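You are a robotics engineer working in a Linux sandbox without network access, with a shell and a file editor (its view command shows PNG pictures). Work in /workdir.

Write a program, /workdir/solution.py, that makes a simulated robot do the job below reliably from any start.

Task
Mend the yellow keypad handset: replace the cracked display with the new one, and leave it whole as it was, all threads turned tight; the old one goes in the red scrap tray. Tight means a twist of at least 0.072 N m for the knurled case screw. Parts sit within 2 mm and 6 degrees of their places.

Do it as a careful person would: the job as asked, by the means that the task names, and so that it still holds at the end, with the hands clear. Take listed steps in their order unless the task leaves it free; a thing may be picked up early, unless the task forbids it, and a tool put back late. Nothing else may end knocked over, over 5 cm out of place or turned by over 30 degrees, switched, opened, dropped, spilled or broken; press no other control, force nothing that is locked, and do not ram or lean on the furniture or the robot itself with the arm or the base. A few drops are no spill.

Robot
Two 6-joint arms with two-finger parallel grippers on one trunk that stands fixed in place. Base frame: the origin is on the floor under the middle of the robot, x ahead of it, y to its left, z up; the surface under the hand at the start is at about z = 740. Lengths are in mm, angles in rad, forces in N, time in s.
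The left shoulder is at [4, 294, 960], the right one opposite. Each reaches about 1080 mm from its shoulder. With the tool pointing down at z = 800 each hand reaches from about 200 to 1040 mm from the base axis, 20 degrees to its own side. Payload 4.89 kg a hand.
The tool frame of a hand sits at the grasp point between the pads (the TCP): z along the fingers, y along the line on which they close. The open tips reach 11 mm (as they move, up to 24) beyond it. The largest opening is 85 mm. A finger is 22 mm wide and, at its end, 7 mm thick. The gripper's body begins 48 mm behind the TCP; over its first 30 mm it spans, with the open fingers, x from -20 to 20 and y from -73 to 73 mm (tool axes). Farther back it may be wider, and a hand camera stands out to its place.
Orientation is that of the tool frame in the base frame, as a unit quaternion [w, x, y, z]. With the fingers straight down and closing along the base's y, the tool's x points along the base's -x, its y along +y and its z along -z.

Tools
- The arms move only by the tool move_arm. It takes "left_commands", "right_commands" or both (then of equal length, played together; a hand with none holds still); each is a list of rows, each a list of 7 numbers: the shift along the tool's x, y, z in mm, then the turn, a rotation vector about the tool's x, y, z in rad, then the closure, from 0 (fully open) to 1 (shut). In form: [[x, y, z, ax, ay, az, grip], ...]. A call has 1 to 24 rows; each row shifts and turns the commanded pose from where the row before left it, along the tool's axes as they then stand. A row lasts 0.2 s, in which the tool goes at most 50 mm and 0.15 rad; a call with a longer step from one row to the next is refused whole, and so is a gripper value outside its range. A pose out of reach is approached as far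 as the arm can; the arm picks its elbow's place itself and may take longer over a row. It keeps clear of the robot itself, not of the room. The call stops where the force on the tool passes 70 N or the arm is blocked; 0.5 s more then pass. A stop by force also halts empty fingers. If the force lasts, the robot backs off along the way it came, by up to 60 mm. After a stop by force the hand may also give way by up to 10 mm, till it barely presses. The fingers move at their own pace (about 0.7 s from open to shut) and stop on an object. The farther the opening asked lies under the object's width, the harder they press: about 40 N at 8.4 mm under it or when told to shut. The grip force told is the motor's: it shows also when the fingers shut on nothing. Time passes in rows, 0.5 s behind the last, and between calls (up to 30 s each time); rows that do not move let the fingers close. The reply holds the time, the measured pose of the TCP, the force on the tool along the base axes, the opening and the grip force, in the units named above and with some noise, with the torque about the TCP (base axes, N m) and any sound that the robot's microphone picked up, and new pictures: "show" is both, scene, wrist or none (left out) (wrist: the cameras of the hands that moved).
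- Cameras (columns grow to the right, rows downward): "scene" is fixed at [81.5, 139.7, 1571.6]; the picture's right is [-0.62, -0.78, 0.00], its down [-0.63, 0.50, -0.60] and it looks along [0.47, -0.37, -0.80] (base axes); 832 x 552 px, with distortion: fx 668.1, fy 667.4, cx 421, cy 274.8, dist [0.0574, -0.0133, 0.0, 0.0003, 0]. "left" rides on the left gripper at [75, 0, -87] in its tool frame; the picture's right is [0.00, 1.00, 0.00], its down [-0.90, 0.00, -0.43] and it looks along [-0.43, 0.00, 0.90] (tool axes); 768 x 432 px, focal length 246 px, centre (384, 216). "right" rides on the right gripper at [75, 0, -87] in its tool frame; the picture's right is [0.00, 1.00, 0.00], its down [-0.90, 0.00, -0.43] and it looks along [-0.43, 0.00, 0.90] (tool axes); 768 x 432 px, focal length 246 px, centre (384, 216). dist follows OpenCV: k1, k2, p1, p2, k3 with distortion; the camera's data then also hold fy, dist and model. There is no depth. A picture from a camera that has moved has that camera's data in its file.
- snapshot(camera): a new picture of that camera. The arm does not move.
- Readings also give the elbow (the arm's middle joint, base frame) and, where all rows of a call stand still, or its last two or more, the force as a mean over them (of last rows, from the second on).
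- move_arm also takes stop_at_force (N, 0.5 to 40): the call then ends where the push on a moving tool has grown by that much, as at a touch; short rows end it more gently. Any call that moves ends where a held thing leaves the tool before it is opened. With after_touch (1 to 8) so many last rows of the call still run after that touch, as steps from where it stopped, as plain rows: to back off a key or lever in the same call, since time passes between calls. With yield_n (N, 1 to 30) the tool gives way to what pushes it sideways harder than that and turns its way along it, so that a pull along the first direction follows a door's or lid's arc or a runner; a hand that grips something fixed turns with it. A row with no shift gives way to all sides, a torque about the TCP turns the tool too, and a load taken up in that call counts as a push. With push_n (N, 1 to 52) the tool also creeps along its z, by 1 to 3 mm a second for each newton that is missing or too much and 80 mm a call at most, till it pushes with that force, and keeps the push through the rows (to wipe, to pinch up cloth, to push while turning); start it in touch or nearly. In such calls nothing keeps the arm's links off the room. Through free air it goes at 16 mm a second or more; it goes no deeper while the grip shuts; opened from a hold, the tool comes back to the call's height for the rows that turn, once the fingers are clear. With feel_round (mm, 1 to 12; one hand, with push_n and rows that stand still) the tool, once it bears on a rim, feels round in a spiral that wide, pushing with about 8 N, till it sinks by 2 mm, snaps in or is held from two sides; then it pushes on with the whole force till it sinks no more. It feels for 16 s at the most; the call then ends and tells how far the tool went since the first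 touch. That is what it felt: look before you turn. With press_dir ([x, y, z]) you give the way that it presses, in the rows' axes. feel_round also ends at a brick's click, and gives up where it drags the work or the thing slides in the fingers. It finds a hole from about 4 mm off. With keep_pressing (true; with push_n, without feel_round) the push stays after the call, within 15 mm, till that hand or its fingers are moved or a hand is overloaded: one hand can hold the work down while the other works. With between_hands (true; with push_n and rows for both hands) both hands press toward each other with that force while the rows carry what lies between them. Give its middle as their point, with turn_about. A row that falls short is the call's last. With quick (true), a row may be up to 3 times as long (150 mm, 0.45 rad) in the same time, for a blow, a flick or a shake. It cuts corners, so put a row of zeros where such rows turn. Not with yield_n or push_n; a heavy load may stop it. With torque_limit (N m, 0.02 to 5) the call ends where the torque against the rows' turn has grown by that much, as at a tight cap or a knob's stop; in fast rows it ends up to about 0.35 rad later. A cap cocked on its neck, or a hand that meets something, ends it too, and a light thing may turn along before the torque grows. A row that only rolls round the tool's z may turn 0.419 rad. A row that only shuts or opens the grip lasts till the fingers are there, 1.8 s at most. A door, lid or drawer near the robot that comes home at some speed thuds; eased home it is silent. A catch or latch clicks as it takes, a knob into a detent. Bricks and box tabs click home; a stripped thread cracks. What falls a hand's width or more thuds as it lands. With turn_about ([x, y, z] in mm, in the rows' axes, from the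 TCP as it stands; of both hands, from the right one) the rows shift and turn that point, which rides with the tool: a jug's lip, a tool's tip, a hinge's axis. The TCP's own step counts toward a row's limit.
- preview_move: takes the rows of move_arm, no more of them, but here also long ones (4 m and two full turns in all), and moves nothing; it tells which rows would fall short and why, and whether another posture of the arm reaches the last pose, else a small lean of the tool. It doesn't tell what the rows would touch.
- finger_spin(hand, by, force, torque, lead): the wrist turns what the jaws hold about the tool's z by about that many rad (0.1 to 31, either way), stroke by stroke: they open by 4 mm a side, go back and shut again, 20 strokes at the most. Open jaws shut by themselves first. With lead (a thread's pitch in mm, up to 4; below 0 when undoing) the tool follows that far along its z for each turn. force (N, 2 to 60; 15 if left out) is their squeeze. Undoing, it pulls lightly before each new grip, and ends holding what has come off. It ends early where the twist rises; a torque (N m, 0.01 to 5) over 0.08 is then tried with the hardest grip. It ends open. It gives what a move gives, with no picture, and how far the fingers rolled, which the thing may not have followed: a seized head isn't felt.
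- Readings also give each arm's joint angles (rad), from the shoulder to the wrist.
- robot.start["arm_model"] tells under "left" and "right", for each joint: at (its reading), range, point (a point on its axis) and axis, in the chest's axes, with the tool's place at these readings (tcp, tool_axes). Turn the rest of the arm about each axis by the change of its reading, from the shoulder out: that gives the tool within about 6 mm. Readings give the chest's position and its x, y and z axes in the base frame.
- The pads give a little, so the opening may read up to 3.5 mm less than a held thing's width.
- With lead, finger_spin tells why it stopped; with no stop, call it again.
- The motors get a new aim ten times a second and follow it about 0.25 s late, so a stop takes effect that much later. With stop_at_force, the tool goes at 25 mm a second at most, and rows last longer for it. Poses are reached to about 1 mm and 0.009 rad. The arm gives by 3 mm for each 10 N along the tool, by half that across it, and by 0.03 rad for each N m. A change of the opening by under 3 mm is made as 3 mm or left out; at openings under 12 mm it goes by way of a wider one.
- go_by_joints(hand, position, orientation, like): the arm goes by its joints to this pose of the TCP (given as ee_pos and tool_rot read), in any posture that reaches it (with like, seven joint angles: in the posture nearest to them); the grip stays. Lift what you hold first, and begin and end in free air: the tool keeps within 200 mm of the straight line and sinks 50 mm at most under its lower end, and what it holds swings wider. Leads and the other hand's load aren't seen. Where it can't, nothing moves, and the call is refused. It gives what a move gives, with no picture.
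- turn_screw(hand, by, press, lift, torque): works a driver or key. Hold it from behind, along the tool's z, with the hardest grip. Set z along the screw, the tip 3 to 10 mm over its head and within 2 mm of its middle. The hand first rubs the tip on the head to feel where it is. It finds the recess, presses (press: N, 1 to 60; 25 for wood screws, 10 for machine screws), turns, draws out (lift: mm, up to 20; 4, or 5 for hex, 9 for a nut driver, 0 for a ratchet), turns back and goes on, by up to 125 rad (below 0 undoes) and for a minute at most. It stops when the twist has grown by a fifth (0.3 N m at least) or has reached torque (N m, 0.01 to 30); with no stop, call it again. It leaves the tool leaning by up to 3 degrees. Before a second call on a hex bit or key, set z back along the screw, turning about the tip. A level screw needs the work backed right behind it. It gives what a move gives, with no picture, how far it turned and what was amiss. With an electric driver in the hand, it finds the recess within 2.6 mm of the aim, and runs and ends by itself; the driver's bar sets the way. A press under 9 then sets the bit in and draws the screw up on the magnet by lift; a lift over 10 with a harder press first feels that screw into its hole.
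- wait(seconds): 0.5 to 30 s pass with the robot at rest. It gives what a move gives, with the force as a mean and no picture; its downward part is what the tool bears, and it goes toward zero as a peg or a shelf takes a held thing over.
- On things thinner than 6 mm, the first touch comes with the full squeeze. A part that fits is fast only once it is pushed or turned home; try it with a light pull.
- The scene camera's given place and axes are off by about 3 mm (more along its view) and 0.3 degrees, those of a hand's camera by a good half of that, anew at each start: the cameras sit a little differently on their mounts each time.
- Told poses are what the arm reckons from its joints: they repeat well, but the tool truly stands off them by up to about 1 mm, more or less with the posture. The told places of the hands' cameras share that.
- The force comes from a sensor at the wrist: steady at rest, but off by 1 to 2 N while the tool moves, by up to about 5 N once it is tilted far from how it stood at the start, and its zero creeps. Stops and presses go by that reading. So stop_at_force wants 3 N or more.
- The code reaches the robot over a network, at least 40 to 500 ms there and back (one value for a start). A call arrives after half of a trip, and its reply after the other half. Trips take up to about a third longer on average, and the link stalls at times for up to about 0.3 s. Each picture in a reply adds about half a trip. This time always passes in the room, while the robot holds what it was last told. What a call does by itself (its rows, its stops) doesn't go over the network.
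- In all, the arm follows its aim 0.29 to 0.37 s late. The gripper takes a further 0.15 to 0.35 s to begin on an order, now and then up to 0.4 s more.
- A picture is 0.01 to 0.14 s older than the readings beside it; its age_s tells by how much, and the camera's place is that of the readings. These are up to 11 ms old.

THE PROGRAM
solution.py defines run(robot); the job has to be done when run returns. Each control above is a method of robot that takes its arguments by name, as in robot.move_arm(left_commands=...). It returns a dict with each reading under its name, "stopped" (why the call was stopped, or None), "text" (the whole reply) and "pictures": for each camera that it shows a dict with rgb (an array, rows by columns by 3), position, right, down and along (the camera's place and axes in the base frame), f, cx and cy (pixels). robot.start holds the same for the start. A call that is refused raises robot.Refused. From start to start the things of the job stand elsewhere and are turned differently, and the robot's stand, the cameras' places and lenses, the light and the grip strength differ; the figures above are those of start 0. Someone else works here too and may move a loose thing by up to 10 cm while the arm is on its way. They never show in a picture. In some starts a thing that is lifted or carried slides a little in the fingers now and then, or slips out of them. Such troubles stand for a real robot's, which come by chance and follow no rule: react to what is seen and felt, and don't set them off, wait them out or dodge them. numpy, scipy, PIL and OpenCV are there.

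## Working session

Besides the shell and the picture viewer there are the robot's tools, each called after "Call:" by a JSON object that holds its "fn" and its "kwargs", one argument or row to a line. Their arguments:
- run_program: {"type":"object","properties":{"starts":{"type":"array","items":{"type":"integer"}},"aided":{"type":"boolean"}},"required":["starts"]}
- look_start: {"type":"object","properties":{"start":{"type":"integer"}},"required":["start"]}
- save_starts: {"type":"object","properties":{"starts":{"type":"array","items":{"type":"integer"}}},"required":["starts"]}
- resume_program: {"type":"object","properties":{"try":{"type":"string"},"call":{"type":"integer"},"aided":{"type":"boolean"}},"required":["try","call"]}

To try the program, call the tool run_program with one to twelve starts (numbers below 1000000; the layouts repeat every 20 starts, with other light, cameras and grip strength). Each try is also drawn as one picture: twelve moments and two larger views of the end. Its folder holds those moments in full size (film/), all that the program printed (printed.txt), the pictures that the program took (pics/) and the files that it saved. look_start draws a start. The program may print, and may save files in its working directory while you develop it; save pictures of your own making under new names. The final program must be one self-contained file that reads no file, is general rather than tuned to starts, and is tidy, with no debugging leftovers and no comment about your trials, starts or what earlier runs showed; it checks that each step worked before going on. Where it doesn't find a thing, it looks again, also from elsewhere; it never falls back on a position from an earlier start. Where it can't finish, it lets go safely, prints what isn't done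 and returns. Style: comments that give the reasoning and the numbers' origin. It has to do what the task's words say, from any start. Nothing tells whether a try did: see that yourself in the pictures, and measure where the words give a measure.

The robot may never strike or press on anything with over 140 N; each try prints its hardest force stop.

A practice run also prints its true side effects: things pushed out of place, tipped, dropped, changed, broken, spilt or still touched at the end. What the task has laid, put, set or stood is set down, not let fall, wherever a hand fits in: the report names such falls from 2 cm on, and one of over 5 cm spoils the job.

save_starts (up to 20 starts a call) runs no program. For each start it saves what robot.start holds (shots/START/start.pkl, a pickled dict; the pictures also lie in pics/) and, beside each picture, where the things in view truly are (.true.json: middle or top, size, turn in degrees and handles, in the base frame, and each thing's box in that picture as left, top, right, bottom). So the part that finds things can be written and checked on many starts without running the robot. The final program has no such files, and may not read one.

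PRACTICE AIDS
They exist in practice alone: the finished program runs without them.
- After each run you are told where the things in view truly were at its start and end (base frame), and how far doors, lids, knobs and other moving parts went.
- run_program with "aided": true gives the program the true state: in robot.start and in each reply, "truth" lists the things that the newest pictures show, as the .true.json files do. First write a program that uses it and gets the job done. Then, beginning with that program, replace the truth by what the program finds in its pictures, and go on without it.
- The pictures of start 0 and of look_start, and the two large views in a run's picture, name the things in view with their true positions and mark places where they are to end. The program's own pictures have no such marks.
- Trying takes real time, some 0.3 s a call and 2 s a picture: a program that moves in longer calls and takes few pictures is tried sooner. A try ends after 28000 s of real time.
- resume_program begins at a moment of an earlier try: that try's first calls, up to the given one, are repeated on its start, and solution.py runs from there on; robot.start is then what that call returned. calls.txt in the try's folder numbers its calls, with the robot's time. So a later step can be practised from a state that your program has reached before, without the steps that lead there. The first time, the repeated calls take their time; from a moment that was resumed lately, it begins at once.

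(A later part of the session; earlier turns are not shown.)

View /workdir/runs/070_start52/film.png

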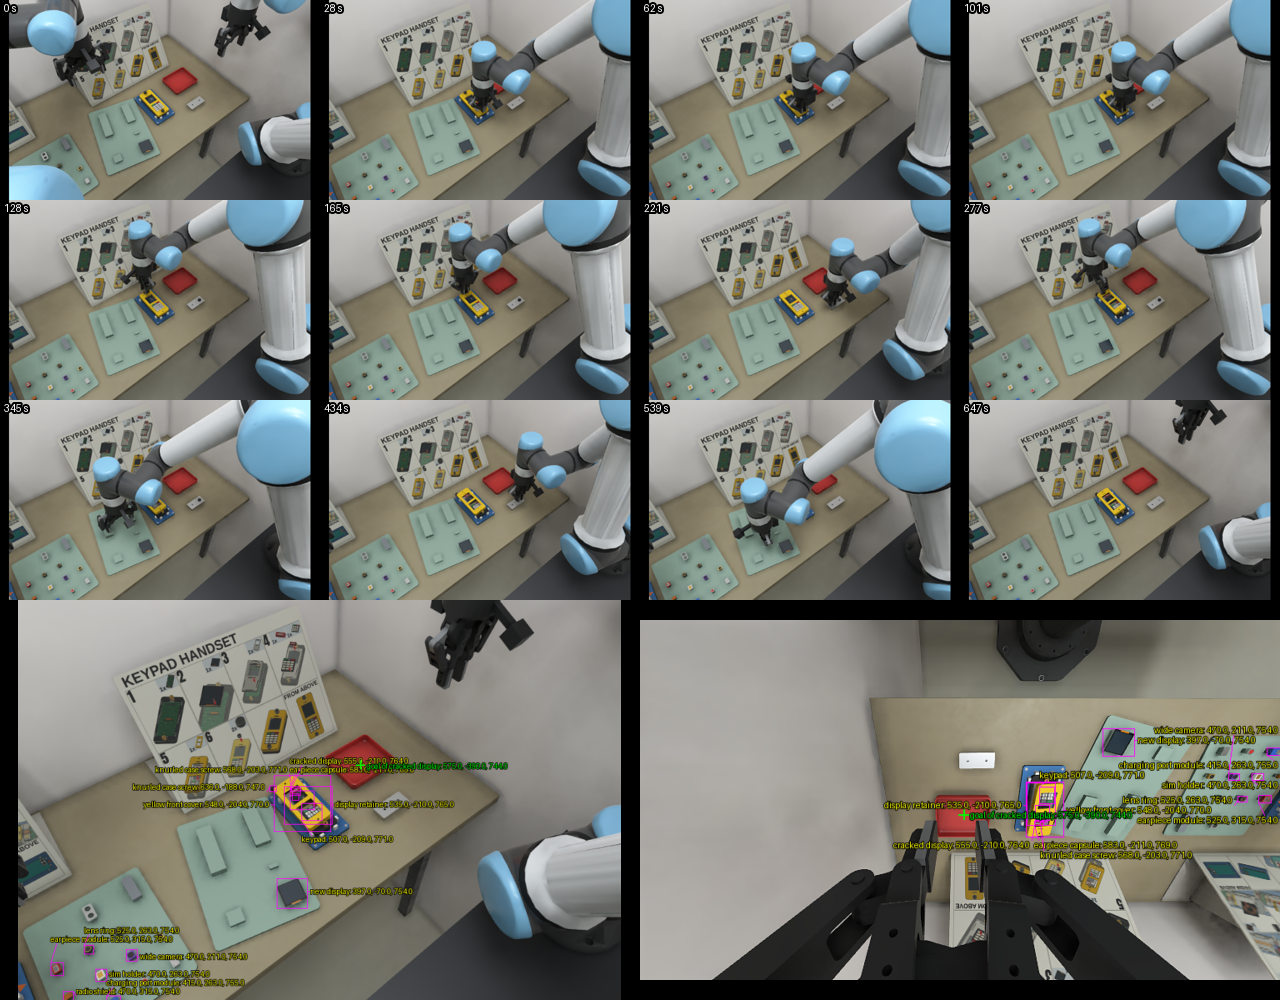

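```bash
cd /workdir && cat src/job.py
```

```text
from vision import *
from models import *
from lost import *
from hand import *
from things import *

# --------------------------------------------------------------------------- the job

TIGHT = 0.092                 # N m: the 0.072 asked for, plus twice the scatter of a mean of four readings
LOOK = 50.0                   # TCP above the handset's body: the fingertips pass 7 mm over the screw heads
RIB = 2.0                     # height of the ribs that hold the parts in their seats
STROKE_GAP = 22.0             # opening in which the fingers turn freely round a screw head
THREAD = 2.8                  # a screw that its thread has just taken stands this much higher than a tight one
ACROSS = flat(0, 0, 0, -np.pi / 2)   # turned so, the fingers hide least of the handset from the camera


class Job:
    def __init__(self, robot):
        self.robot = robot
        self.hand = Hand(robot, 'right')
        self.handset = Thing('handset', np.vstack([COVER_EDGES, CRADLE_EDGES, shifted(KEYPAD_EDGES, (-28, 0, 5))]),
                             HANDSET_BOXES)
        self.board = board = Thing('spares board', BOARD_EDGES, BOARD_BOXES)
        self.block = Thing('screw block', BLOCK_EDGES, BLOCK_BOXES, np.pi, proof=0.8)
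        self.tray = Thing('scrap tray', TRAY_EDGES, TRAY_BOXES, np.pi, proof=0.5)
        # The fingers ride off a part unless they cover 2.5 mm of its side, so thin ones are taken low.
        # Cover and retainer are shells: their rims hang 10 and 4 mm below the tops of their stands.
        # Both are too long for the fingers, which take them lengthwise through their windows.
        self.cover = Part('cover', COVER_EDGES, 58, 3.0, (-3.3, 9), (0, 0, 0), board, (55, 50, 9), hover=13.0)
        self.retainer = Part('retainer', RETAINER_EDGES, 50, 1.8, (-26.1, 54.4), (0, 0, 0), board, (73, -50, 12),
                             grip_x=-5.0, hover=7.0)
        self.retainer.boxes += RIDER_BOXES
        self.keypad = Part('keypad', KEYPAD_EDGES, 42, 1.4, (0, 42), (-28, 0, 5), board, CLEARING)
        self.earpiece = Part('earpiece', EARPIECE_EDGES, 22, 0.8, (0, 8.6), (47, 0, 5), board, CLEARING, period=np.pi)
        self.new = Part('new display', DISPLAY_EDGES, 44, 0.8, (0, 46), (20, 0, 0), board, (-100, -60, 12))
        self.old = Part('cracked display', DISPLAY_EDGES, 44, 0.8, (0, 46), (20, 0, 0), self.tray, (0, 0, 4))
        self.old.play = (35, 14, 1.0)   # anywhere in the tray will do
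        self.old.seat_grip = self.new.seat_grip = CORNER_GRIP
        self.retainer.seat_grip = GAP_GRIP
        self.screws = [Screw(f'{end} screw', x, self.block) for end, x in zip(('lower', 'upper'), SCREW_X)]
        self.fixtures = [self.handset, self.block, board, self.tray]
        self.parts = [self.cover, self.retainer, self.old, self.new, *self.screws]
        for one, other in ((self.old, self.new), self.screws):
            one.twin, other.twin = other, one
        self.bench = BENCH
        self.far_limit = np.inf
        self.carried = None

    # ----------------------------------------------------------------------- finding things

    def above(self, T, height=LOOK):
        return at_height(levelled(T), self.bench + BODY_TOP + height)

    def lookout(self, T, yaw, height=LOOK):
        """A pose from which to search round T, as near to it as leaflet and wall allow."""
        x, y = min(T[0, 3], self.far_limit - 60), max(T[1, 3], self.hand.right_limit + 10)
        return self.above(flat(x, y, 0, yaw), height)

    def surfaces(self, part):
        """Where the part can lie: poses of the surfaces and their half sizes, the upper ones first."""
        return [(raised(self.handset.at, part.seat[2, 3]), (68, 29)),
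                (raised(self.block.at, 12), (17, 38)),
                (raised(self.tray.at, 4), (55, 65)),
                (part.store.at @ part.stand, (20, 15)),
                (raised(self.board.at, 5), (145, 100)),
                (flat(0, 0, self.bench), (np.inf, np.inf))]

    def support(self, part, T):
        """The height at which the part would lie at that place."""
        return next(top[2, 3] for top, half in self.surfaces(part) if np.all(np.abs((inv(top) @ T)[:2, 3]) < half))

    def recognise(self, view, thing, reach, near=None):
        """Looks for the thing within reach of its last place, and notes where it is."""
        if thing.twin:
            view.hide(thing.edges, thing.twin.at)
        near, is_part = levelled(thing.at if near is None else near), isinstance(thing, Part)
        heights = [near[2, 3]]
        if is_part:
            near = at_height(near, self.support(thing, near))
            heights = sorted({top[2, 3] for top, _ in self.surfaces(thing)}, key=lambda z: abs(z - near[2, 3]))
        best, T = -1.0, near

        def try_pose(guess, spread=LEVEL, doubt=0.0):
            nonlocal best, T
            fitted, share = view.fit(thing.edges, guess, spread)
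            # A pose in which nothing is known to bear the part has to fit clearly better.
            if is_part and (abs(fitted[2, 3] - self.support(thing, fitted)) > 0.7 or tilt_of(fitted) > 0.02):
                doubt += 0.15
            if share - doubt > best:
                best, T = share - doubt, fitted

        try_pose(near)
        for z in heights:
            if best < 0.85:
                try_pose(view.find(thing.edges, at_height(near, z), reach, thing.period), doubt=0.1 * (best > 0.55))
        if best < 0.8 and is_part and thing.period:
            try_pose(T, LOOSE, 0.05)
        if thing.period > np.pi:
            # The outlines are nearly symmetric, so only the finer edges tell the ends apart.
            try_pose(T @ flat(0, 0, 0, np.pi), doubt=0.03)
        # Of a thing at a new place, more has to show before it is believed.
        share, sight = (0.5, 0.25) if apart(T, near) < 5 else (thing.proof, 0.45)
        if best < share or view.in_sight(thing.edges, T) < sight:
            return False
        if not is_part:
            T = at_height(levelled(T), near[2, 3])
            # If someone has moved a fixture, what lay on it has gone along.
            for part in self.parts:
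                if thing.bears(part) and apart(T, thing.at) > 5:
                    part.at = T @ inv(thing.at) @ part.at
        thing.at = T
        return True

    def hunt(self, fixture):
        """Looks for a fixture that is not at its place from three sides, and from higher up if the hand is empty."""
        for height, reach in [(LOOK, 130)] if self.carried else [(100, 130), (220, 260)]:
            for yaw in (0, np.pi / 2, -np.pi / 2):
                self.hand.to(self.lookout(fixture.at, yaw, height)).arrive()
                if self.recognise(self.look(), fixture, reach):
                    return
        raise Unfinished(f'the {fixture.name} is not to be found')

    def look(self):
        view = self.hand.look()
        if self.carried:
            view.hide(self.carried.edges, self.hand.at @ self.carried.held)
        return view

    def locate(self, thing):
        """Ends with the hand over the thing and its pose measured from there, where errors matter least."""
        for _ in range(4):
            before = thing.at
            self.hand.to(self.above(self.hand.aim, max(LOOK, self.hand.aim[2, 3] - self.bench - BODY_TOP)))
            self.hand.to(self.above(before)).arrive()
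            view = self.look()
            found = self.recognise(view, thing, 40)
            if found and apart(before, thing.at) < 8 and abs(wrap(yaw_of(before) - yaw_of(thing.at))) < 0.2:
                return view
            if isinstance(thing, Part):
                seen, thing.at = thing.at, before
                for fixture in [fixture for fixture in self.fixtures if fixture.bears(thing)]:
                    self.refresh(view, fixture)
                if found:
                    thing.at = seen
                elif apart(before, thing.at) < 1:
                    raise Mishap('it does not lie where it was')
            elif not found:
                self.hunt(thing)
        raise Unfinished(f'the {thing.name} is seen at another place each time')

    def survey(self, things, height, middle):
        """Finds things that stand at that height, from far above the middle and then from round it."""
        wanted = list(things)
        for dx, dy, yaw in ((0, 0, 0), (-100, -120, 0), (-50, 150, 0), (0, 0, np.pi / 2)):
            x, y = middle[0] + dx, middle[1] + dy
            self.hand.jaws(85).to(flat(x, y, BENCH + 320, yaw), 45).arrive()
            view = self.look()
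            for thing in (self.handset, *things):
                if thing in wanted and self.recognise(view, thing, 300, flat(x, y, height)):
                    wanted.remove(thing)
                if thing not in wanted:
                    view.hide(thing.edges, thing.at)
            if not wanted:
                return
        raise Unfinished('not found: ' + ', '.join(thing.name for thing in wanted))

    def gauge(self):
        """Finds the camera's true place on the hand and the handset's true pose."""
        hand, handset = self.hand, self.handset
        views = []
        for yaw in (np.pi / 2, -np.pi / 2, 0):
            hand.to(self.above(flat(*handset.at[:3, 3], yaw)), 45).arrive()
            views.append(self.look())
        edges = np.vstack([COVER_EDGES, CRADLE_EDGES])
        _, T, share = calibrate(views, edges, handset.at, 2.0)
        if share < 0.6:
            raise Mishap('the views of the handset do not agree')
        # Pictures from above cannot tell a high camera from a low bench; a touch on a screw head can.
        top = self.feel_height(T @ self.screws[0].seat @ flat(0, 0, SCREW_HEAD))
        self.bench = top - SCREW_HEAD - COVER_TOP - BODY_TOP
        hand.mount, T, _ = calibrate(views, edges, at_height(levelled(T), self.bench + BODY_TOP), 0.01)
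        # Which end is which is settled now, and the opened handset would not show it.
        handset.at, handset.edges, handset.period = levelled(T), COVER_EDGES, np.pi
        for part in (self.cover, self.retainer, self.keypad, self.earpiece, self.old, *self.screws):
            part.at = handset.at @ part.seat

    def feel_height(self, spot):
        """Touches the spot with shut fingers and returns its height."""
        hand, reach = self.hand, finger_reach(0)
        hand.jaws(0).to(self.above(spot)).to(raised(levelled(spot), reach + 5)).arrive()
        if not hand.lower(11):
            raise Unfinished('the fingers feel nothing where a screw head should be')
        hand.press()
        height = hand.at[2, 3] - reach
        hand.to(self.above(hand.aim))
        return height

    def refresh(self, view, fixture):
        """Measures a fixture anew if enough of it shows. False if it is neither at its place nor near it."""
        return view.in_sight(fixture.edges, fixture.at) < 0.3 or self.recognise(view, fixture, 130)

    # ----------------------------------------------------------------------- carrying parts

    def still_holds(self):
        return self.carried and self.hand.holds(self.carried.span)

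    def usual_grip(self, part):
        return part.seat_grip if apart(part.at, self.handset.at @ part.seat) < 10 else part.grip

    def grasp(self, part, goal, width, clearance):
        """Feels its way down to the goal from that far above it, takes the part and queues a short lift."""
        hand = self.hand
        hand.align(at_height(goal, max(hand.aim[2, 3], goal[2, 3] + clearance))).to(raised(goal, clearance)).go()
        if not hand.land(goal[2, 3]) and hand.at[2, 3] > goal[2, 3] + 1.2:
            raise Mishap('the fingers met something beside it')
        # 8.4 mm under the width gives the full grip.
        hand.jaws(width - 8.5).go()
        if not hand.holds(width):
            raise Mishap('the fingers missed it')
        # The pads have squared the part and centred it between them; only x and z are as the hand landed.
        self.carried, part.span, part.held = part, width, inv(goal) @ part.at
        part.held[[0, 2], 3] = (inv(hand.at) @ part.at)[[0, 2], 3]
        hand.by(6, 3)

    def in_hand(self, view, part):
        """Measures how the part lies in the fingers: it can slide and pitch, but the pads fix the rest."""
        if not self.still_holds():
            raise Mishap('it slipped out')
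        # A screw's outline looks the same at any pitch, and is too small to tell its height.
        now, spread = self.hand.at @ part.held, IN_PADS if part.period else UPRIGHT
        T, share = view.fit(part.edges, now, spread)
        if share < 0.7:
            for dx in (-8, -4, 0, 4, 8):
                for pitch in (-0.16, -0.08, 0, 0.08, 0.16) if part.period else (0,):
                    other, more = view.fit(part.edges, now @ pose((dx, 0, 0), (0, pitch, 0)), spread)
                    if more > share + 0.1:
                        T, share = other, more
        if share > 0.3:
            x, y, z, _, pitch, yaw = twist(inv(now) @ T)
            # A pitch under 0.012 rad is within the scatter of the fit.
            part.held = part.held @ pose((x, y, z), (0, pitch if abs(pitch) > 0.012 else 0, yaw))

    def bring(self, part, base, spot):
        """Carries the part over a spot on a fixture and measures both. Returns the hand's goal there."""
        hand = self.hand
        hand.to(self.above(hand.aim @ part.held, part.carry) @ inv(part.held), 12)
        for _ in range(4):
            before = base.at
            hand.to(self.above(before @ spot, part.carry) @ inv(part.held), 25).arrive()
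            view = hand.look()
            self.in_hand(view, part)
            view.hide(part.edges, hand.at @ part.held)
            if not self.refresh(view, base):
                self.hunt(base)
            if apart(before, base.at) < 5:
                return base.at @ spot @ inv(part.held)
        raise Unfinished(f'the {base.name} is seen at another place each time')

    def put(self, part, base, spot):
        hand = self.hand
        for _ in range(4):
            goal = self.bring(part, base, spot)
            hand.align(at_height(goal, hand.aim[2, 3])).to(raised(goal, part.hover), 12).go()
            hand.lower(part.hover + 3)
            hand.press()
            log('   put', part.name, twist(inv(goal) @ hand.at))
            # Higher than this it rests on something. Low fingers stop on the ribs, with the part between them.
            if hand.at[2, 3] - goal[2, 3] < (1.0 + max(RIB - part.tips, 0) if base is self.handset else 2.5):
                break
        self.let_go()

    def let_go(self):
        """Opens the fingers and queues the way up. The part is then to be looked for under them."""
        hand, part = self.hand, self.carried
        if part:
            part.at, self.carried = levelled(hand.at @ part.held), None
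        hand.jaws(hand.opening + 11).to(at_height(hand.aim, max(hand.aim[2, 3], self.bench + BODY_TOP + LOOK)), 15)

    def dab(self, goal, clearance):
        """Comes down on the goal from that far above it, till it touches. Returns the hand's height there."""
< truncated lines 281-442 >
...f.hand.aim))

    def visit(self, screw):
        """Goes over the screw's hole in the handset and measures where that is."""
        for _ in range(4):
            screw.at = self.handset.at @ screw.seat
            self.hand.jaws(STROKE_GAP).to(self.above(screw.at @ ACROSS)).arrive()
            view, before = self.look(), screw.at
            if not self.refresh(view, self.handset):
                self.hunt(self.handset)
            screw.at = self.handset.at @ screw.seat
            if apart(screw.at, before) < 5:
                return view
        raise Unfinished('the handset is seen at another place each time')

    def stands(self, screw, height):
        """Looks whether the screw stands upright in its hole, that far above its seat, and notes its axis."""
        T, share = self.visit(screw).fit(HEAD_EDGES, raised(screw.at, height), UPRIGHT)
        log('   stands', twist(inv(screw.at) @ T)[:3], share)
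        if share < 0.55 or apart(T, screw.at) > 1.5:
            return False
        screw.at = T
        return True

    def unscrew(self, screw):
        """Turns the screw out in strokes of nearly a full turn, and ends holding it."""
        hand = self.hand
        self.visit(screw)
        hand.roll(WRIST_LIMIT - hand.wrist).to(self.over_hole(screw, 1.3), 5).rest(3).go()
        zero = hand.force[2]
        for stroke in range(1, 11):
            hand.jaws(0).roll(-WRIST_LIMIT - hand.wrist).go()
            if not hand.holds(screw.width):
                raise Unfinished(f'the fingers do not find the {screw.name}')
            # The thread is 3 mm long at 0.5 mm a turn. While it holds, a pull lifts the handset's 2 N.
            if stroke >= 6:
                hand.by(4, 2).rest(3).go()
                if hand.force[2] - zero > -1.1:
                    self.carried, screw.held = screw, inv(screw.grip)
                    return
                hand.by(-4, 2)
            # The fingers follow the head up, so that it can be set down on its underside later.
            hand.jaws(STROKE_GAP).to(self.over_hole(screw, min(1.3 + 0.55 * stroke, 4.5)))
            hand.roll(WRIST_LIMIT - hand.wrist).go()
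        raise Unfinished(f'the {screw.name} does not come out')

    def skirt(self, screw):
        """Queues a way round the cover's windows, out of which a screw that slips could not be fetched."""
        hand, side = self.hand, np.sign((inv(self.handset.at) @ self.block.at)[1, 3])
        beside = self.handset.at @ screw.seat @ flat(0, 70 * side, 0)
        height = screw.carry - screw.held[2, 3]
        hand.to(self.above(hand.aim, height), 12)
        # The wrist may be wound up to its end, and the arm's swing would wind it 0.15 rad further.
        hand.to(self.above(flat(*beside[:3, 3], yaw_of(hand.aim) + np.copysign(0.25, hand.wrist)), height), 25)

    def enter_block(self, screw, spot):
        """Puts the held screw's tip into the block's hole at the spot. False if it does not find the hole."""
        block, gripped = self.block, screw.held
        self.bring(screw, block, spot)
        # A picture cannot tell a slide downward from one sideways; a touch beside the hole can.
        beside = raised(block.at @ spot, SCREW_SHANK) @ flat(0, 7, 0)
        surface = self.dab(beside @ inv(gripped), 5)
        seen, screw.held = screw.held, inv(at_height(beside @ inv(gripped), surface)) @ beside
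        log('   enter', twist(gripped)[:3], twist(seen)[:3], twist(screw.held)[:3])
        if max(np.linalg.norm((other - gripped)[:3, 3]) for other in (seen, screw.held)) > 1.4:
            self.bring(screw, block, spot)
        # The hole takes a tip that is 0.5 mm off. A screw that has tipped in the pads points along them.
        along = [(sign * dx, 0) for dx in (1.6, 2.4, 3.2) for sign in (1, -1)]
        for dx, dy in [(0, 0), (0.8, 0), (-0.8, 0), (0, 0.8), (0, -0.8), *along]:
            goal = at_height(block.at @ spot @ flat(dx, dy, 0) @ inv(screw.held), surface)
            if self.dab(goal, 3) < surface - 1.5:
                return True
        return False

    def take_out(self, screw):
        """Turns the screw out and stands it in its hole in the block."""
        for _ in range(3):
            try:
                self.unscrew(screw)
                self.skirt(screw)
                if not self.enter_block(screw, screw.stand):
                    raise Mishap('it does not find its hole in the block')
                self.hand.ease()
                self.let_go()
                if self.sits(screw, self.block):
                    return
                raise Mishap('it does not stand in the block')
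            except Mishap as mishap:
                self.rescue(screw, mishap)
                if screw.is_stored():
                    return
                # It has fallen back, and the thread has taken it again by some unknown amount.
                self.tighten(screw, 29)
        raise Unfinished(f'the {screw.name} does not get into the block')

    def take_screw(self, screw):
        """Grips the screw crosswise first, which centres it between the pads in both directions."""
        hand = self.hand
        hand.jaws(STROKE_GAP)
        # The block is loose, and takes the screws along if it is moved.
        self.locate(self.block)
        screw.at = self.block.at @ screw.stand
        self.locate(screw)
        goal = levelled(screw.at) @ screw.grip
        hand.to(raised(goal, 8)).roll(np.pi / 2).go()
        if hand.lower(8, 2.7):
            raise Mishap('the fingers met something beside it')
        hand.jaws(0).jaws(STROKE_GAP).roll(-np.pi / 2).jaws(0).go()
        if not hand.holds(screw.width):
            raise Mishap('the fingers missed it')
        self.carried, screw.held = screw, flat(0, 0, screw.at[2, 3] - hand.at[2, 3])
        hand.by(8, 4)

    def insert(self, screw):
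        """Lets the held screw slide from the pads into its hole, with its tip 3 mm over the hole's mouth.

        If it were still gripped when the thread takes it, it would jerk the light handset into line,
        and the loose parts inside would jump their ribs.
        """
        hand, spot = self.hand, raised(screw.seat, SCREW_SHANK + 3) @ ACROSS
        self.bring(screw, self.handset, spot)
        log('   insert', twist(screw.held)[:3])
        goal, share = self.handset.at @ spot, 1.0
        # From 0.8 mm out it may bounce off the rim, so a last look at the head's face checks the aim.
        for allowed in (0.3, 0.3, 0.4, 0.5):
            if share < 0.5 or np.hypot(*screw.held[:2, 3]) > 0.9:
                break
            hand.settle(goal @ inv(screw.held))
            head, share = hand.look().fit(FACE_EDGES, hand.at @ screw.held, UPRIGHT)
            screw.held = inv(hand.at) @ head
            log('   face', twist(screw.held)[:3], (head - goal)[:2, 3], share)
            if share >= 0.5 and apart(head, goal) < allowed:
                return self.let_go()
        raise Mishap('it has slid in the fingers')

    def tighten(self, screw, slack):
        """Turns the screw in till it is tight, the first slack rad of that in long strokes."""
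        hand = self.hand
        idle, twists = [], []
        turned = twisted = 0.0
        while turned < slack + 19 and twisted < TIGHT:
            if not idle or hand.wrist > WRIST_LIMIT - 0.3:
                hand.jaws(STROKE_GAP).roll(-WRIST_LIMIT - hand.wrist).to(self.over_hole(screw, 2.5), 5).rest().go()
                idle.append(hand.torque)
                # The fingers go down 1.2 mm, more than a stroke takes, so they never pull on the thread.
                hand.jaws(0).by(-1.2)
            # Near the end the twist is read after each short turn, at once, as it fades when the fingers
            # rest. They slip at 0.12 N m, which spares the thread.
            step = min(max(slack - turned, 0.35), WRIST_LIMIT - hand.wrist)
            hand.roll(step).go()
            turned += step
            if not hand.holds(screw.width):
                raise Unfinished(f'the fingers lost the {screw.name}')
            twists.append(hand.torque)
            twisted = np.sum(twists[-4:]) / 4 - np.mean(idle)
        hand.jaws(STROKE_GAP).to(self.above(hand.aim), 10)
        print(f'{screw.name}: twist {twisted:.3f} N m after {turned:.1f} rad')
        if twisted < TIGHT:
            raise Unfinished(f'the {screw.name} does not get tight')

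    def fasten(self, screw):
        for _ in range(5):
            try:
                if apart(screw.at, self.handset.at @ screw.seat) > 6:
                    self.take_screw(screw)
                    self.skirt(screw)
                    self.insert(screw)
                if not self.stands(screw, THREAD):
                    raise Mishap('it does not stand in its hole')
                # The head seats after 30 rad or more.
                return self.tighten(screw, 29)
            except Mishap as mishap:
                self.rescue(screw, mishap)
        raise Unfinished(f'the {screw.name} would not go into its hole')

    def is_home(self, screw):
        """Feels whether the head is as low as it was before the repair."""
        head = self.handset.at @ screw.seat @ flat(0, 0, SCREW_HEAD) @ ACROSS
        proud = self.feel_height(head) - head[2, 3]
        print(f'{screw.name}: head {proud:+.1f} mm against before')
        return proud < 1.0

    def lies_right(self):
        """Looks down into the closed handset: is the cover flat, and the display still between its ribs?"""
        hand, handset = self.hand, self.handset
        # This puts the camera over the window's upper end, from where it sees under the lower edge.
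        hand.to(self.above(handset.at @ flat(48, -70, 0) @ ACROSS)).arrive()
        view = self.look()
        T, _ = view.fit(COVER_EDGES, handset.at, SEATED)

        def orange(ys):
            strips = [[(x, y, 4) for y in ys] for x in np.arange(1.0, 4.1, 0.5)]
            return np.mean(view.sample(view.rgb, view.project(apply(T, strips))) @ ORANGE, 1)

        # A seated display's tab is hidden by the retainer; it shows once the display is 1 mm out.
        tab = orange(np.arange(-7, 8)) - orange([-15, -14, -13, -12, 12, 13, 14, 15])
        log('   lies', twist(inv(handset.at) @ T)[:3], twist(T)[3:] * 1000, tab)
        return tilt_of(T) < 0.012 and tab.max() < 0.05

    # ----------------------------------------------------------------------- the steps

    def find_handset(self):
        Hand(self.robot, 'left').to(flat(450, 300, 1060)).arrive()
        for _ in range(3):
            self.survey([self.handset], BENCH + BODY_TOP, (600, -240))   # the middle of the right hand's reach
            try:
                return self.gauge()
            except Mishap as mishap:
                print(f'handset: {mishap}')
        raise Unfinished('the handset cannot be measured')

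    def find_fixtures(self):
        # The camera looks forward, so the hand stays a little short of the handset.
        self.survey([self.board, self.block, self.tray], self.bench, self.handset.at[:2, 3] - (70, 0))
        self.new.at = self.board.at @ self.new.stand
        # Beyond the things of the job stand a leaflet and a wall, of which the wrist has to stay clear.
        self.far_limit = self.handset.at[0, 3] + 150
        self.hand.right_limit = min(self.tray.at[1, 3], self.block.at[1, 3]) - 25

    def take_out_screws(self):
        for screw in self.screws:
            self.take_out(screw)

    def open_case(self):
        self.move(self.cover, self.board)
        self.handset.edges = SHELL_EDGES
        self.move(self.retainer, self.board)
        self.handset.edges = BODY_EDGES

    def scrap_old_display(self):
        self.move(self.old, self.tray)

    def fit_new_display(self):
        self.new.at = self.board.at @ self.new.stand
        self.move(self.new, self.handset)

    def fit_retainer(self):
        self.handset.edges = SHELL_EDGES
        self.move(self.retainer, self.handset)
        # Keypad and earpiece have ridden on the retainer, so they are moved only if they have shifted on it.
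        for rider in (self.keypad, self.earpiece):
            rider.at = self.handset.at @ rider.seat
            self.move(rider, self.handset)

    def fit_cover(self):
        self.move(self.cover, self.handset)
        self.handset.edges = COVER_EDGES

    def fasten_screws(self):
        reworked = count = 0
        while count < len(self.screws):
            screw, count = self.screws[count], count + 1
            self.fasten(screw)
            if not (self.is_home(screw) and self.lies_right()):
                if reworked == 2:
                    raise Unfinished('the handset does not close as it did before')
                self.rework(self.screws[:count])
                reworked, count = reworked + 1, 0
        # The second screw may have drawn the cover down a little further under the first.
        self.stands(self.screws[0], 0)
        self.tighten(self.screws[0], 0)

    def rework(self, screws):
        """Opens the handset again and puts everything in it back into its seat."""
        print('something is out of its seat: the handset is opened again')
        for screw in screws:
            self.take_out(screw)
        self.open_case()
        self.move(self.new, self.handset)
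        self.fit_retainer()
        self.fit_cover()

    def steps(self):
        return [('find and measure the handset', self.find_handset),
                ('find spares board, screw block and scrap tray', self.find_fixtures),
                ('take out the case screws', self.take_out_screws),
                ('lift off cover and retainer', self.open_case),
                ('put the cracked display in the scrap tray', self.scrap_old_display),
                ('fit the new display', self.fit_new_display),
                ('put back retainer, keypad and earpiece', self.fit_retainer),
                ('put back the cover', self.fit_cover),
                ('turn the case screws tight', self.fasten_screws)]

    def withdraw(self):
        """Sets down whatever is still held, and takes the hand up and clear."""
        hand, part = self.hand, self.carried
        hand.go()
        if self.still_holds():
            hand.lower((hand.at @ part.held)[2, 3] - self.bench + 3, 2.5)
        self.let_go()
        hand.to(at_height(hand.aim, max(hand.aim[2, 3], self.bench + 200))).arrive()


def run(robot):
    job = Job(robot)
    steps = job.steps()
    # Whatever stops the job, the hand has to let go safely afterwards.
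    try:
        while steps:
            steps[0][1]()
            print('done:', steps.pop(0)[0])
    except Exception as trouble:
        log(__import__('traceback').format_exc())
        print(f'stopped: {trouble}. Not done: ' + '; '.join(name for name, _ in steps))
    try:
        job.withdraw()
    except (Unfinished, Mishap, robot.Refused) as trouble:
        print(f'the hand could not be taken clear: {trouble}')
```

```bash
cd /workdir && ls runs/070_start52 runs/070_start52/pics | head -120 | tr '\n' ' '; echo; sed -n 175,263p runs/070_start52/calls.txt | cut -c1-150
```

```text
runs/070_start52: calls.txt film film.png pics printed.txt solution.py trials.txt  runs/070_start52/pics: 000_left.json 000_left.png 000_right.json 000_right.png 000_scene.json 000_scene.png 004_right.json 004_right.png 007_right.json 007_right.png 009_right.json 009_right.png 012_right.json 012_right.png 019_right.json 019_right.png 022_right.json 022_right.png 044_right.json 044_right.png 054_right.json 054_right.png 057_right.json 057_right.png 078_right.json 078_right.png 088_right.json 088_right.png 090_right.json 090_right.png 092_right.json 092_right.png 098_right.json 098_right.png 108_right.json 108_right.png 110_right.json 110_right.png 113_right.json 113_right.png 115_right.json 115_right.png 117_right.json 117_right.png 119_right.json 119_right.png 122_right.json 122_right.png 124_right.json 124_right.png 127_right.json 127_right.png 130_right.json 130_right.png 132_right.json 132_right.png 134_right.json 134_right.png 137_right.json 137_right.png 139_right.json 139_right.png 141_right.json 141_right.png 144_right.json 144_right.png 146_right.json 146_right.png 148_right.json 148_right.png 150_right.json 150_right.png 153_right.json 153_right.png 155_right.json 155_right.png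 157_right.json 157_right.png 160_right.json 160_right.png 162_right.json 162_right.png 164_right.json 164_right.png 166_right.json 166_right.png 169_right.json 169_right.png 171_right.json 171_right.png 173_right.json 173_right.png 175_right.json 175_right.png 178_right.json 178_right.png 180_right.json 180_right.png 184_right.json 184_right.png 186_right.json 186_right.png 192_right.json 192_right.png 194_right.json 194_right.png 198_right.json 198_right.png 204_right.json 204_right.png 
175 454.9 s move_arm
176 456.6 s move_arm
177 458.1 s move_arm
178 459.8 s move_arm
179 461.5 s move_arm
180 463.0 s move_arm
181 464.8 s move_arm
182 466.5 s move_arm
183 468.0 s move_arm
184 469.9 s move_arm
185 471.6 s move_arm
186 473.1 s move_arm
187 474.9 s move_arm
188 476.6 s move_arm
189 478.0 s move_arm
190 479.8 s move_arm
191 481.5 s move_arm
192 483.0 s move_arm
193 484.8 s move_arm
194 486.5 s move_arm
195 487.9 s move_arm
196 489.7 s move_arm
197 491.3 s move_arm
198 492.9 s move_arm
199 494.8 s move_arm
200 496.4 s move_arm
201 501.5 s move_arm
202 501.9 s snapshot
203 505.2 s move_arm
204 505.6 s snapshot
205 508.1 s move_arm
206 508.5 s snapshot
207 515.7 s move_arm
208 516.1 s preview_move
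209 516.5 s preview_move
210 519.0 s move_arm
211 522.0 s move_arm
212 523.4 s move_arm
213 525.1 s move_arm
214 527.3 s move_arm
215 532.9 s move_arm
216 535.2 s move_arm
217 538.6 s move_arm
218 540.3 s move_arm
219 546.3 s move_arm
220 546.8 s snapshot
221 550.0 s move_arm
222 550.5 s snapshot
223 553.0 s move_arm
224 553.4 s snapshot
225 560.0 s move_arm
226 560.4 s preview_move
227 564.2 s move_arm
228 567.3 s move_arm
229 569.3 s move_arm
230 571.5 s move_arm
231 577.5 s move_arm
232 579.1 s move_arm
233 581.3 s move_arm
234 581.7 s snapshot
235 584.2 s move_arm
236 586.2 s move_arm
237 587.9 s move_arm
238 589.5 s move_arm
239 591.7 s move_arm
240 593.4 s move_arm
241 599.8 s move_arm
242 600.2 s snapshot
243 603.5 s move_arm
244 603.9 s snapshot
245 606.4 s move_arm
246 606.7 s snapshot
247 614.0 s move_arm
248 614.4 s snapshot
249 616.2 s move_arm
250 616.6 s snapshot
251 618.9 s move_arm
252 620.6 s move_arm
253 624.6 s move_arm
254 629.5 s move_arm
255 629.9 s snapshot
256 632.8 s move_arm
257 633.1 s snapshot
258 635.9 s move_arm
259 636.3 s snapshot
260 639.8 s move_arm
261 640.2 s snapshot
262 642.6 s move_arm
263 646.7 s move_arm
```

```bash
cd /workdir && sed -n 278,445p src/job.py
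```

```text
    def dab(self, goal, clearance):
        """Comes down on the goal from that far above it, till it touches. Returns the hand's height there."""
        hand = self.hand
        hand.to(at_height(hand.aim, max(hand.aim[2, 3], goal[2, 3] + clearance)))
        hand.to(raised(goal, clearance), 6).go()
        hand.lower(clearance + SCREW_SHANK + 2)
        hand.press()
        return hand.at[2, 3]

    def sits(self, part, base):
        """Looks where the part is, and whether that is its place on the base: its stand, or flat in its seat."""
        place = base.at @ (part.seat if base is self.handset else part.stand)
        part.at = place if apart(part.at, place) < 3 else part.at
        view = self.locate(part)
        if base is not self.handset:
            return part.is_stored()
        if apart(part.at, place) > 10:
            return False
        T, _ = view.fit(part.edges, part.at, SEATED)
        view.hide(part.edges, T)
        self.refresh(view, base)
        off = twist(inv(base.at @ part.seat) @ T)
        log('   sits', part.name, off[:3], off[3:] * 1000)
        return np.hypot(*off[:2]) < 1.2 and off[2] < 1.2 and tilt_of(T) < 0.03 and abs(off[5]) < 0.03

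    def move(self, part, base):
        """Takes the part to its place on the base, till it is seen to sit right there."""
        for _ in range(8):
            try:
                self.hand.jaws(part.width + 11)
                if self.sits(part, base):
                    return
                self.grasp(part, part.at @ self.usual_grip(part), part.width, 8)
                self.put(part, base, part.seat if base is self.handset else part.stand)
            except Mishap as mishap:
                self.rescue(part, mishap)
                if base is part.store and part.is_stored():
                    return
        raise Unfinished(f'the {part.name} would not go to its place')

    # ----------------------------------------------------------------------- parts that have fallen

    def ground(self, points, part):
        """The height of whatever stands under each of the points, apart from that part."""
        heights = np.full(points.shape[:-1], self.bench)
        for thing in self.fixtures + self.parts:
            local = apply(inv(levelled(thing.at)), points)
            for x, y, top, length, width in thing.boxes if thing is not part else ():
                inside = (np.abs(local[..., 0] - x) < length / 2) & (np.abs(local[..., 1] - y) < width / 2)
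                heights = np.where(inside, np.maximum(heights, thing.at[2, 3] + top), heights)
        return heights

    def inspect(self, part, place, yaw):
        """Looks round the place from three sides. Returns the part's likeliest pose there, and how well it fits."""
        hand, views = self.hand, []
        hand.jaws(85).to(self.above(hand.aim))
        for side in (np.pi / 2, -np.pi / 2, 0):
            hand.to(self.lookout(place, side)).arrive()
            views.append(hand.look())
            # Parts that have been put aside are not to be taken for this one.
            for other in self.parts:
                if other is part.twin or other is not part and other.is_stored():
                    views[-1].hide(other.edges, other.at)
        near = flat(*place[:2, 3], self.bench, yaw)
        return part.fallen_pose(views, near, lambda points: self.ground(points, part))

    def seek(self, part):
        """Finds a part however it lies: round where it was last, and else round each of the fixtures."""
        for turn in part.turns:
            yaw, found = yaw_of(part.at) + turn, []
            for place in [thing.at for thing in (part, *self.fixtures)]:
                T, share = self.inspect(part, place, yaw)
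                # What shows off to one side is measured again from close by.
                found.append(self.inspect(part, T, yaw) if share > 0.45 and apart(T, place) > 25 else (T, share))
                if found[-1][1] > 0.75:
                    break
            T, share = best_of(found)
            if share > 0.65:
                part.at = T
                return
        raise Unfinished(f'the {part.name} is not to be found')

    def take_up(self, part, tried):
        """Takes a part as it lies, by the best grip that is clear of everything and unlike those tried."""
        hand, options = self.hand, []
        for goal, width, handicap in part.grips(self.usual_grip(part)):
            points, wrist = apply(goal, hand_outline(width)), apply(goal, WRIST)
            rise = max(np.max(self.ground(points, part) - points[:, 2]), 0)
            has_room = rise < part.slack and wrist[0] < self.far_limit and wrist[1] > hand.right_limit
            # Turned by more than 2.25 rad, the wrist would reach its end on the way to some places.
            if has_room and abs(yaw_of(goal)) < 2.25:
                # Grips within 12 mm and 0.4 rad of each other fail alike.
                alike = sum(np.linalg.norm(twist(inv(other) @ goal) * (1, 1, 1, 30, 30, 30)) < 12 for other in tried)
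                options.append((handicap + rise + 3 * alike, raised(goal, rise), width))
        # From this height the fingers clear a cover that leans, whichever way they lean themselves.
        hand.to(self.above(hand.aim, 70)).go()
        log('   options', len(options))
        for _, goal, width in sorted(options, key=lambda option: option[0]):
            if hand.reaches(goal):
                log('   take_up', twist(goal), width, twist(inv(goal) @ part.at))
                tried.append(goal)
                hand.jaws(width + 11)
                return self.grasp(part, goal, width, 25)
        raise Unfinished(f'the fingers cannot get at the {part.name}')

    def stand_up(self, screw):
        """Sets down a screw that is held anyhow: into the block if it can, or else more upright than it was."""
        hand, pitch, lean = self.hand, laying_pitch(screw.held), np.arctan2(*screw.held[[0, 2], 2])
        # The hand has to lean sideways, as the robot is close behind it. At the block it leans away from
        # the wall; on the board the screw's head goes to the left, so that the next grip does.
        if enters_hole(screw.held):
            base, spot = self.block, screw.stand @ flat(0, 0, 0, np.copysign(np.pi / 2, pitch) * (abs(pitch) > 0.1))
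        else:
            base, spot = self.board, flat(*CLEARING, np.copysign(np.pi / 2, lean))
        hand.to(self.above(hand.aim, LOOK + 4), 12).to(self.above(base.at @ spot, LOOK + 4), 25).go()
        if base is self.block:
            screw.held = pose(screw.held[:3, 3]) @ pitched(lean)
            self.enter_block(screw, spot)
        else:
            head = pose((screw.held @ HEAD_MIDDLE)[:3, 3])
            self.dab(raised(base.at @ spot, 8) @ pitched(pitch) @ inv(head), 12)

    def is_seated(self, part):
        """Whether a part that has fallen is in its seat after all."""
        seat, fallen = self.handset.at @ part.seat, part.at
        if part not in self.screws:
            return np.linalg.norm(twist(inv(seat) @ fallen) * (1, 1, 1, 60, 60, 15)) < 4
        # A screw that its thread holds must not be pulled at, however far it is in.
        if apart(fallen, seat) < 5 and (self.stands(part, THREAD) or self.stands(part, 0)):
            return True
        part.at = fallen
        return False

    def rescue(self, part, mishap):
        """After a mishap, finds the part and brings it to its stand, unless it has fallen into its seat."""
        tried = []
        for _ in range(10):
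            if mishap:
                print(f'{part.name}: {mishap}')
            try:
                # Fingers that have just lost a part need a moment to show it.
                self.hand.rest(3).go()
                if self.still_holds():
                    if part in self.screws:
                        self.stand_up(part)
                    else:
                        self.dab(self.bring(part, part.store, part.stand), 13)
                    self.hand.ease()
                self.let_go()
                self.seek(part)
                if part.is_stored() or self.is_seated(part):
                    return
                self.take_up(part, tried)
                mishap = None
            except Mishap as another:
                mishap = another
        raise Unfinished(f'the {part.name} cannot be picked up')

    # ----------------------------------------------------------------------- screws

    def over_hole(self, screw, tips):
        """The hand's pose on the screw's axis, with the fingertips that far above the cover."""
        z = self.handset.at[2, 3] + COVER_TOP + tips + finger_reach(screw.width)
        return flat(*screw.at[:2, 3], z, yaw_of(self.hand.aim))

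    def visit(self, screw):
        """Goes over the screw's hole in the handset and measures where that is."""
```

```bash
cd /workdir && cat src/hand.py src/things.py
```

```text
from vision import *

# --------------------------------------------------------------------------- the arm

FLIP = np.diag([-1.0, 1, -1, 1])
WRIST_LIMIT = 2.95            # the last joint's range is 3.05 either way
WRIST = (0, 0, 242)           # where the wrist's axes meet, seen from the TCP; from the arm's model


class Mishap(Exception):
    """A move went wrong, for instance because a part slipped out. The step can be tried again."""


class Unfinished(Exception):
    """The job cannot go on; the message says why."""


class Hand:
    """One arm. Its poses are upright: flat(x, y, z, 0) has the fingers down and the camera toward the robot.

    Moves are first queued as rows and then sent together by go(), as every call costs time.
    """

    def __init__(self, robot, side):
        self.robot, self.side = robot, side
        self.mount = None             # the camera's, once it is measured
        self.right_limit = -np.inf    # the wrist stays left of this y
        self.rows = []
        self._read(robot.start)
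        self.aim = self.at.copy()
        self.closure = float(np.clip(1 - self.opening / 85, 0, 1))

    def _read(self, reply):
        def told(name):
            return reply[f'{self.side}_{name}']
        w, x, y, z = told('tool_rot')
        self.at = pose(told('ee_pos'), Rotation.from_quat([x, y, z, w]).as_rotvec()) @ FLIP
        self.opening = told('width')
        self.force = np.array(reply.get(f'{self.side}_mean force', told('force')))
        self.torque = told('ft_torque')[2]
        self.wrist = told('joint angles')[6]

    def _row(self, shift=(0, 0, 0), turn=(0, 0, 0)):
        """Queues one row in the upright axes, rounded as the arm will round it."""
        shift, turn = np.round(shift, 1), np.round(turn, 3)
        self.aim = self.aim @ pose(shift, turn)
        self.wrist -= turn[2]
        self.rows.append([*map(float, FLIP[:3, :3] @ shift), *map(float, FLIP[:3, :3] @ turn), self.closure])

    def rest(self, rows=1):
        for _ in range(rows):
            self._row()
        return self

    def jaws(self, opening):
        self.closure = float(np.clip(1 - opening / 85, 0, 1))
        return self.rest()

    def roll(self, angle):
        """Rolls about the fingers' axis; above 0 is clockwise from above, the way a screw goes in."""
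        count = int(np.ceil(abs(angle) / 0.417))
        for step in np.diff(np.round(np.linspace(0, angle, count + 1), 3)):
            self._row(turn=(0, 0, -step))
        return self

    def to(self, goal, step=35.0):
        """Goes straight to the goal, after rolling the way round that the wrist allows."""
        if apply(goal, WRIST)[1] < min(self.right_limit, apply(self.aim, WRIST)[1] - 5):
            raise Unfinished('the arm would come too near the wall')
        roll = -wrap(yaw_of(goal) - yaw_of(self.aim))
        if abs(self.wrist + roll) > WRIST_LIMIT + 0.05:
            roll -= np.sign(roll) * 2 * np.pi
        if abs(roll) > 0.3:
            self.roll(roll)
        start = self.aim
        change = twist(inv(start) @ goal)
        count = int(max(1, np.ceil(np.linalg.norm(change[:3]) / step), np.ceil(np.linalg.norm(change[3:]) / 0.12)))
        for share in np.arange(1, count + 1) / count:
            row = twist(inv(self.aim) @ start @ pose(share * change[:3], share * change[3:]))
            self._row(row[:3], row[3:])
        return self

    def by(self, dz, step=35.0):
        return self.to(raised(self.aim, dz), step)

    def align(self, goal):
        """Goes to a goal close by. The arm ignores turns under 0.009 rad, so it swings wider and back."""
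        return self.to(goal @ flat(0, 0, 0, 0.022)).to(goal)

    def reaches(self, goal):
        """Whether the arm can get to the goal from above; with the tool leaning, the robot's body may be in its way."""
        trial = copy.copy(self)
        trial.rows = []
        trial.to(at_height(goal, self.aim[2, 3]), 500).to(goal, 500)
        return 'fall short' not in self.robot.preview_move(**{f'{self.side}_commands': trial.rows[:24]})['text']

    def go(self, **options):
        """Sends the queued rows. Returns whether a guarded move ended at a touch."""
        rows, self.rows = self.rows, []
        for first in range(0, len(rows), 24):
            reply = self.robot.move_arm(**{f'{self.side}_commands': rows[first:first + 24]}, show='none', **options)
            self._read(reply)
            why = reply['stopped']
            if why and 'stop_at_force' in options and 'as was asked' in why:
                self.aim = at_height(self.aim, self.at[2, 3])
                return True
            if why or 'out of reach' in reply['text']:
                self.aim = self.at.copy()
                # Where the arm has run into something, another attempt would only do so again.
                raise (Mishap if not why or 'left the tool' in why else Unfinished)(why or 'a pose is out of reach')
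        return False

    def arrive(self):
        """Ends a move in free air, and learns from it how the arm's landings lie off their aims."""
        turned = any(np.linalg.norm(row[3:6]) > 0.015 for row in self.rows)
        self.rest().go()
        miss = twist(inv(self.aim) @ self.at)
        if np.linalg.norm(miss[:3]) > 5:
            self.aim = self.at.copy()
            raise Mishap('the arm fell short of its goal')
        # Each landing scatters by 0.25 mm on its own, so only a part of the miss is taken over.
        self.aim = self.aim @ pose(0.3 * miss[:3], 0.3 * turned * miss[3:])

    def settle(self, goal):
        """Lands the fingertips within 0.25 mm of the goal, seen from above.

        The joints move in steps, which leave the tool up to 1 mm off. A lean too slight to matter
        makes them round differently, so leans along a spiral are tried till one lands well.
        """
        tips = flat(0, 0, -finger_reach(self.opening))
        for k in range(12):
            lean = 0.0015 * np.sqrt(k) * np.array([np.cos(2.4 * k), np.sin(2.4 * k), 0])
            self.to(goal @ flat(0, 0, 3, 0.022)).to(goal @ tips @ pose(turn=lean) @ inv(tips)).arrive()
            if apart(self.at @ tips, goal @ tips) < 0.25 + 0.05 * max(k - 5, 0):
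                return

    def lower(self, depth, step=1.5):
        """Goes down by the depth or till it touches; slowly, as a stop takes 0.3 s to act."""
        return self.by(-depth, step).go(stop_at_force=3.5)

    def land(self, height):
        """Goes down to that height, to about 0.4 mm. False if something is in the way."""
        depth, allowed = self.aim[2, 3] - height, 0.4
        while not self.lower(depth, 2.7):
            miss = self.at[2, 3] - height
            if abs(miss) < allowed:
                return True
            # Steps under 1 mm are ignored by the arm, so it lands anew.
            self.by(2)
            depth, allowed = 2 + miss / 2, allowed + 0.1
        return False

    def press(self, depth=1.2):
        """Leans on what it touches; the arm gives like a spring of 3.3 N a millimetre."""
        self.to(at_height(self.aim, self.at[2, 3] - depth)).rest(2).go()

    def ease(self):
        """Takes a press back: a fingertip that bears on something loose would drag it along as it opens."""
        return self.by(1.6).rest()

    def holds(self, width):
        """The pads give, so the opening reads up to 3.5 mm under the width; empty fingers close further."""
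        return abs(self.opening - width + 1) < 3

    def look(self):
        picture = self.robot.snapshot(camera=self.side)['pictures'][self.side]
        return View(picture, self.at @ FLIP, self.opening, self.mount)
from vision import *
from models import *
from lost import *

# --------------------------------------------------------------------------- what is known of each thing

# Ribs cover half of a seated display's sides, except for a gap of 9 mm at its upper end. Leaning by
# 20 degrees, the fingers (22 mm wide) get one corner down into that gap and stay clear of the ribs.
CORNER_GRIP = flat(20.2, 0, 0.5) @ pitched(np.radians(20)) @ flat(-11, 0, finger_reach(44))
# A finger that pinches a rib lifts the whole handset. Beside the retainer, x = -43 to -13 is free of ribs.
GAP_GRIP = flat(-28, 0, 1.6 + finger_reach(50))
CLEARING = (-50, 0, 5)        # the free middle of the spares board


class Thing:
    """Something that is known by its edges; `at` is the pose in which it was last seen."""

    def __init__(self, name, edges, boxes, period=2 * np.pi, proof=0.6):
        self.name, self.edges, self.boxes = name, edges, boxes
        self.period = period          # the turn after which it looks the same
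        self.proof = proof            # share of its edges that must fit at a new place; more for plain shapes
        self.at = None
        self.twin = None              # another thing that looks like it

    def bears(self, other):
        if self.at is None or other.at is None:
            return False
        return np.all(np.abs((inv(self.at) @ other.at)[:2, 3]) < np.array(self.boxes[0][3:]) / 2)


class Part(Thing):
    """A flat thing that is carried, as a rule by its two long sides."""

    carry = 17.0                      # height above the handset's body: clear of all, yet under 5 cm from the bench
    play = (12, 3, 0.1)               # how far it may be off its stand: sideways, upward and in tilt
    turns = (0, 1.2, -1.2, 2.4, -2.4)   # a search covers 0.6 rad either way

    def __init__(self, name, edges, width, tips, ends, seat, store, stand, grip_x=0.0, hover=4.0, **looks):
        half_length, _, height = np.abs(edges[:, :3]).max(0)
        super().__init__(name, edges, [(0, 0, height, 2 * half_length, width)], **looks)
        self.width = width
        self.tips = tips              # the fingertips' height above its underside
        self.slack = height - tips    # how far what lies under the fingers may keep them above their lowest aim
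        self.ends = ends              # middle and width of the stretch by which it can be taken lengthwise
        self.seat = flat(*seat)       # its place in the handset's frame
        self.store, self.stand = store, flat(*stand)   # the fixture that it is put aside on, and its place there
        self.grip = flat(grip_x, 0, tips + finger_reach(width))   # the hand's pose in its frame
        self.seat_grip = self.grip    # the same for taking it out of its seat, where ribs may be in the way
        self.hover = hover            # from this height on it may meet something on its way into the seat
        self.held, self.span = None, width   # its pose in the hand's frame and its width between the pads

    def is_stored(self):
        off = inv(self.store.at @ self.stand) @ self.at
        return np.all(np.array([np.abs(off[:2, 3]).max(), off[2, 3], tilt_of(off)]) < self.play)

    def fallen_pose(self, views, near, ground):
        """Its likeliest pose within 130 mm of near, and how well that fits."""
        return plate_pose(views, self.edges, near, 130)

    def grips(self, usual):
        """Ways to take it as it lies: the hand's pose, the width between the pads and a handicap.

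        A part that leans on one long side leaves no room for a finger there, but its ends are free.
        The fingers aim 1.5 mm low, as the height that was seen may be off by that.
        """
        middle, length = self.ends
        lengthwise = flat(middle, 0, self.tips + finger_reach(length), np.pi / 2)
        for grip, width, handicap in ((usual, self.width, 0), (lengthwise, length, 1),
                                      (lengthwise @ flat(0, 0, 0, np.pi), length, 1)):
            for slide in (0, 6, -6):
                yield raised(self.at @ grip @ flat(slide, 0, 0), -1.5), width, handicap + abs(slide) / 6


class Screw(Part):
    """A case screw, which is taken by its knurled head."""

    carry = 25.0
    play = (2.5, 3, 0.1)
    turns = (0, 0)

    def __init__(self, name, x, block):
        super().__init__(name, SCREW_EDGES, 14, 1.4, None, (x, 0, COVER_TOP), block, (0, 20 * np.sign(x), 12),
                         period=0, proof=0.8)
        self.slack = 1.8

    def fallen_pose(self, views, near, ground):
        results = [(near, 0.0)]
        for centre, darkness in dark_spots(views, ground, near, 130):
            T, share = screw_pose(views, centre)
            # Weighted so, a screw scores like a flat part: above 0.75, where other dark spots stay under 0.65.
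            results.append((T, 0.76 * share + 0.38 * darkness))
        return best_of(results)

    def grips(self, usual):
        """Grips across the head or from end to end; the more upright it can then be set down, the better."""
        head, axis = self.at @ HEAD_MIDDLE, self.at[:3, 2]
        for yaw in np.arctan2(axis[1], axis[0]) + np.arange(8) * np.pi / 4:
            for pitch in (0, 0.45, -0.45, 0.7):
                for slide in (0, 6, -6):
                    # The fingertips reach 2.2 mm beyond the head's middle, as they do in the usual grip.
                    goal = flat(*head[:3, 3], yaw) @ pitched(pitch) @ flat(slide, 0, finger_reach(self.width) - 2.2)
                    held = inv(goal) @ self.at
                    if not 0.2 < abs(held[1, 2]) < 0.95:
                        turn = laying_pitch(held)
                        yield goal, self.width, 4 * tilt_of(pitched(turn) @ held) + abs(turn) + abs(slide) / 12
```

```bash
cd /workdir && ls runs/070_start52/pics | grep png | tail -30 | tr '\n' ' '; cat runs/070_start52/printed.txt; python - <<'E'
import glob,cv2,numpy as np
fs=sorted(glob.glob('/workdir/runs/070_start52/pics/*_right.png'))
fs=[f for f in fs if int(f.split('/')[-1][:3])>=184]
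ims=[]
for f in fs:
    im=cv2.imread(f)[60:330,230:540].copy()
    cv2.putText(im,f.split('/')[-1][:3],(5,20),0,0.7,(0,255,0),2)
    ims.append(im)
while len(ims)%6: ims.append(0*ims[0])
cv2.imwrite('/tmp/m.png',np.vstack([np.hstack(ims[i:i+6]) for i in range(0,len(ims),6)]))
E
```

```text
164_right.png 166_right.png 169_right.png 171_right.png 173_right.png 175_right.png 178_right.png 180_right.png 184_right.png 186_right.png 192_right.png 194_right.png 198_right.png 204_right.png 241_right.png 243_right.png 245_right.png 261_right.png 263_right.png 265_right.png 276_right.png 285_right.png 287_right.png 289_right.png 291_right.png 293_right.png 298_right.png 301_right.png 303_right.png 305_right.png 
```

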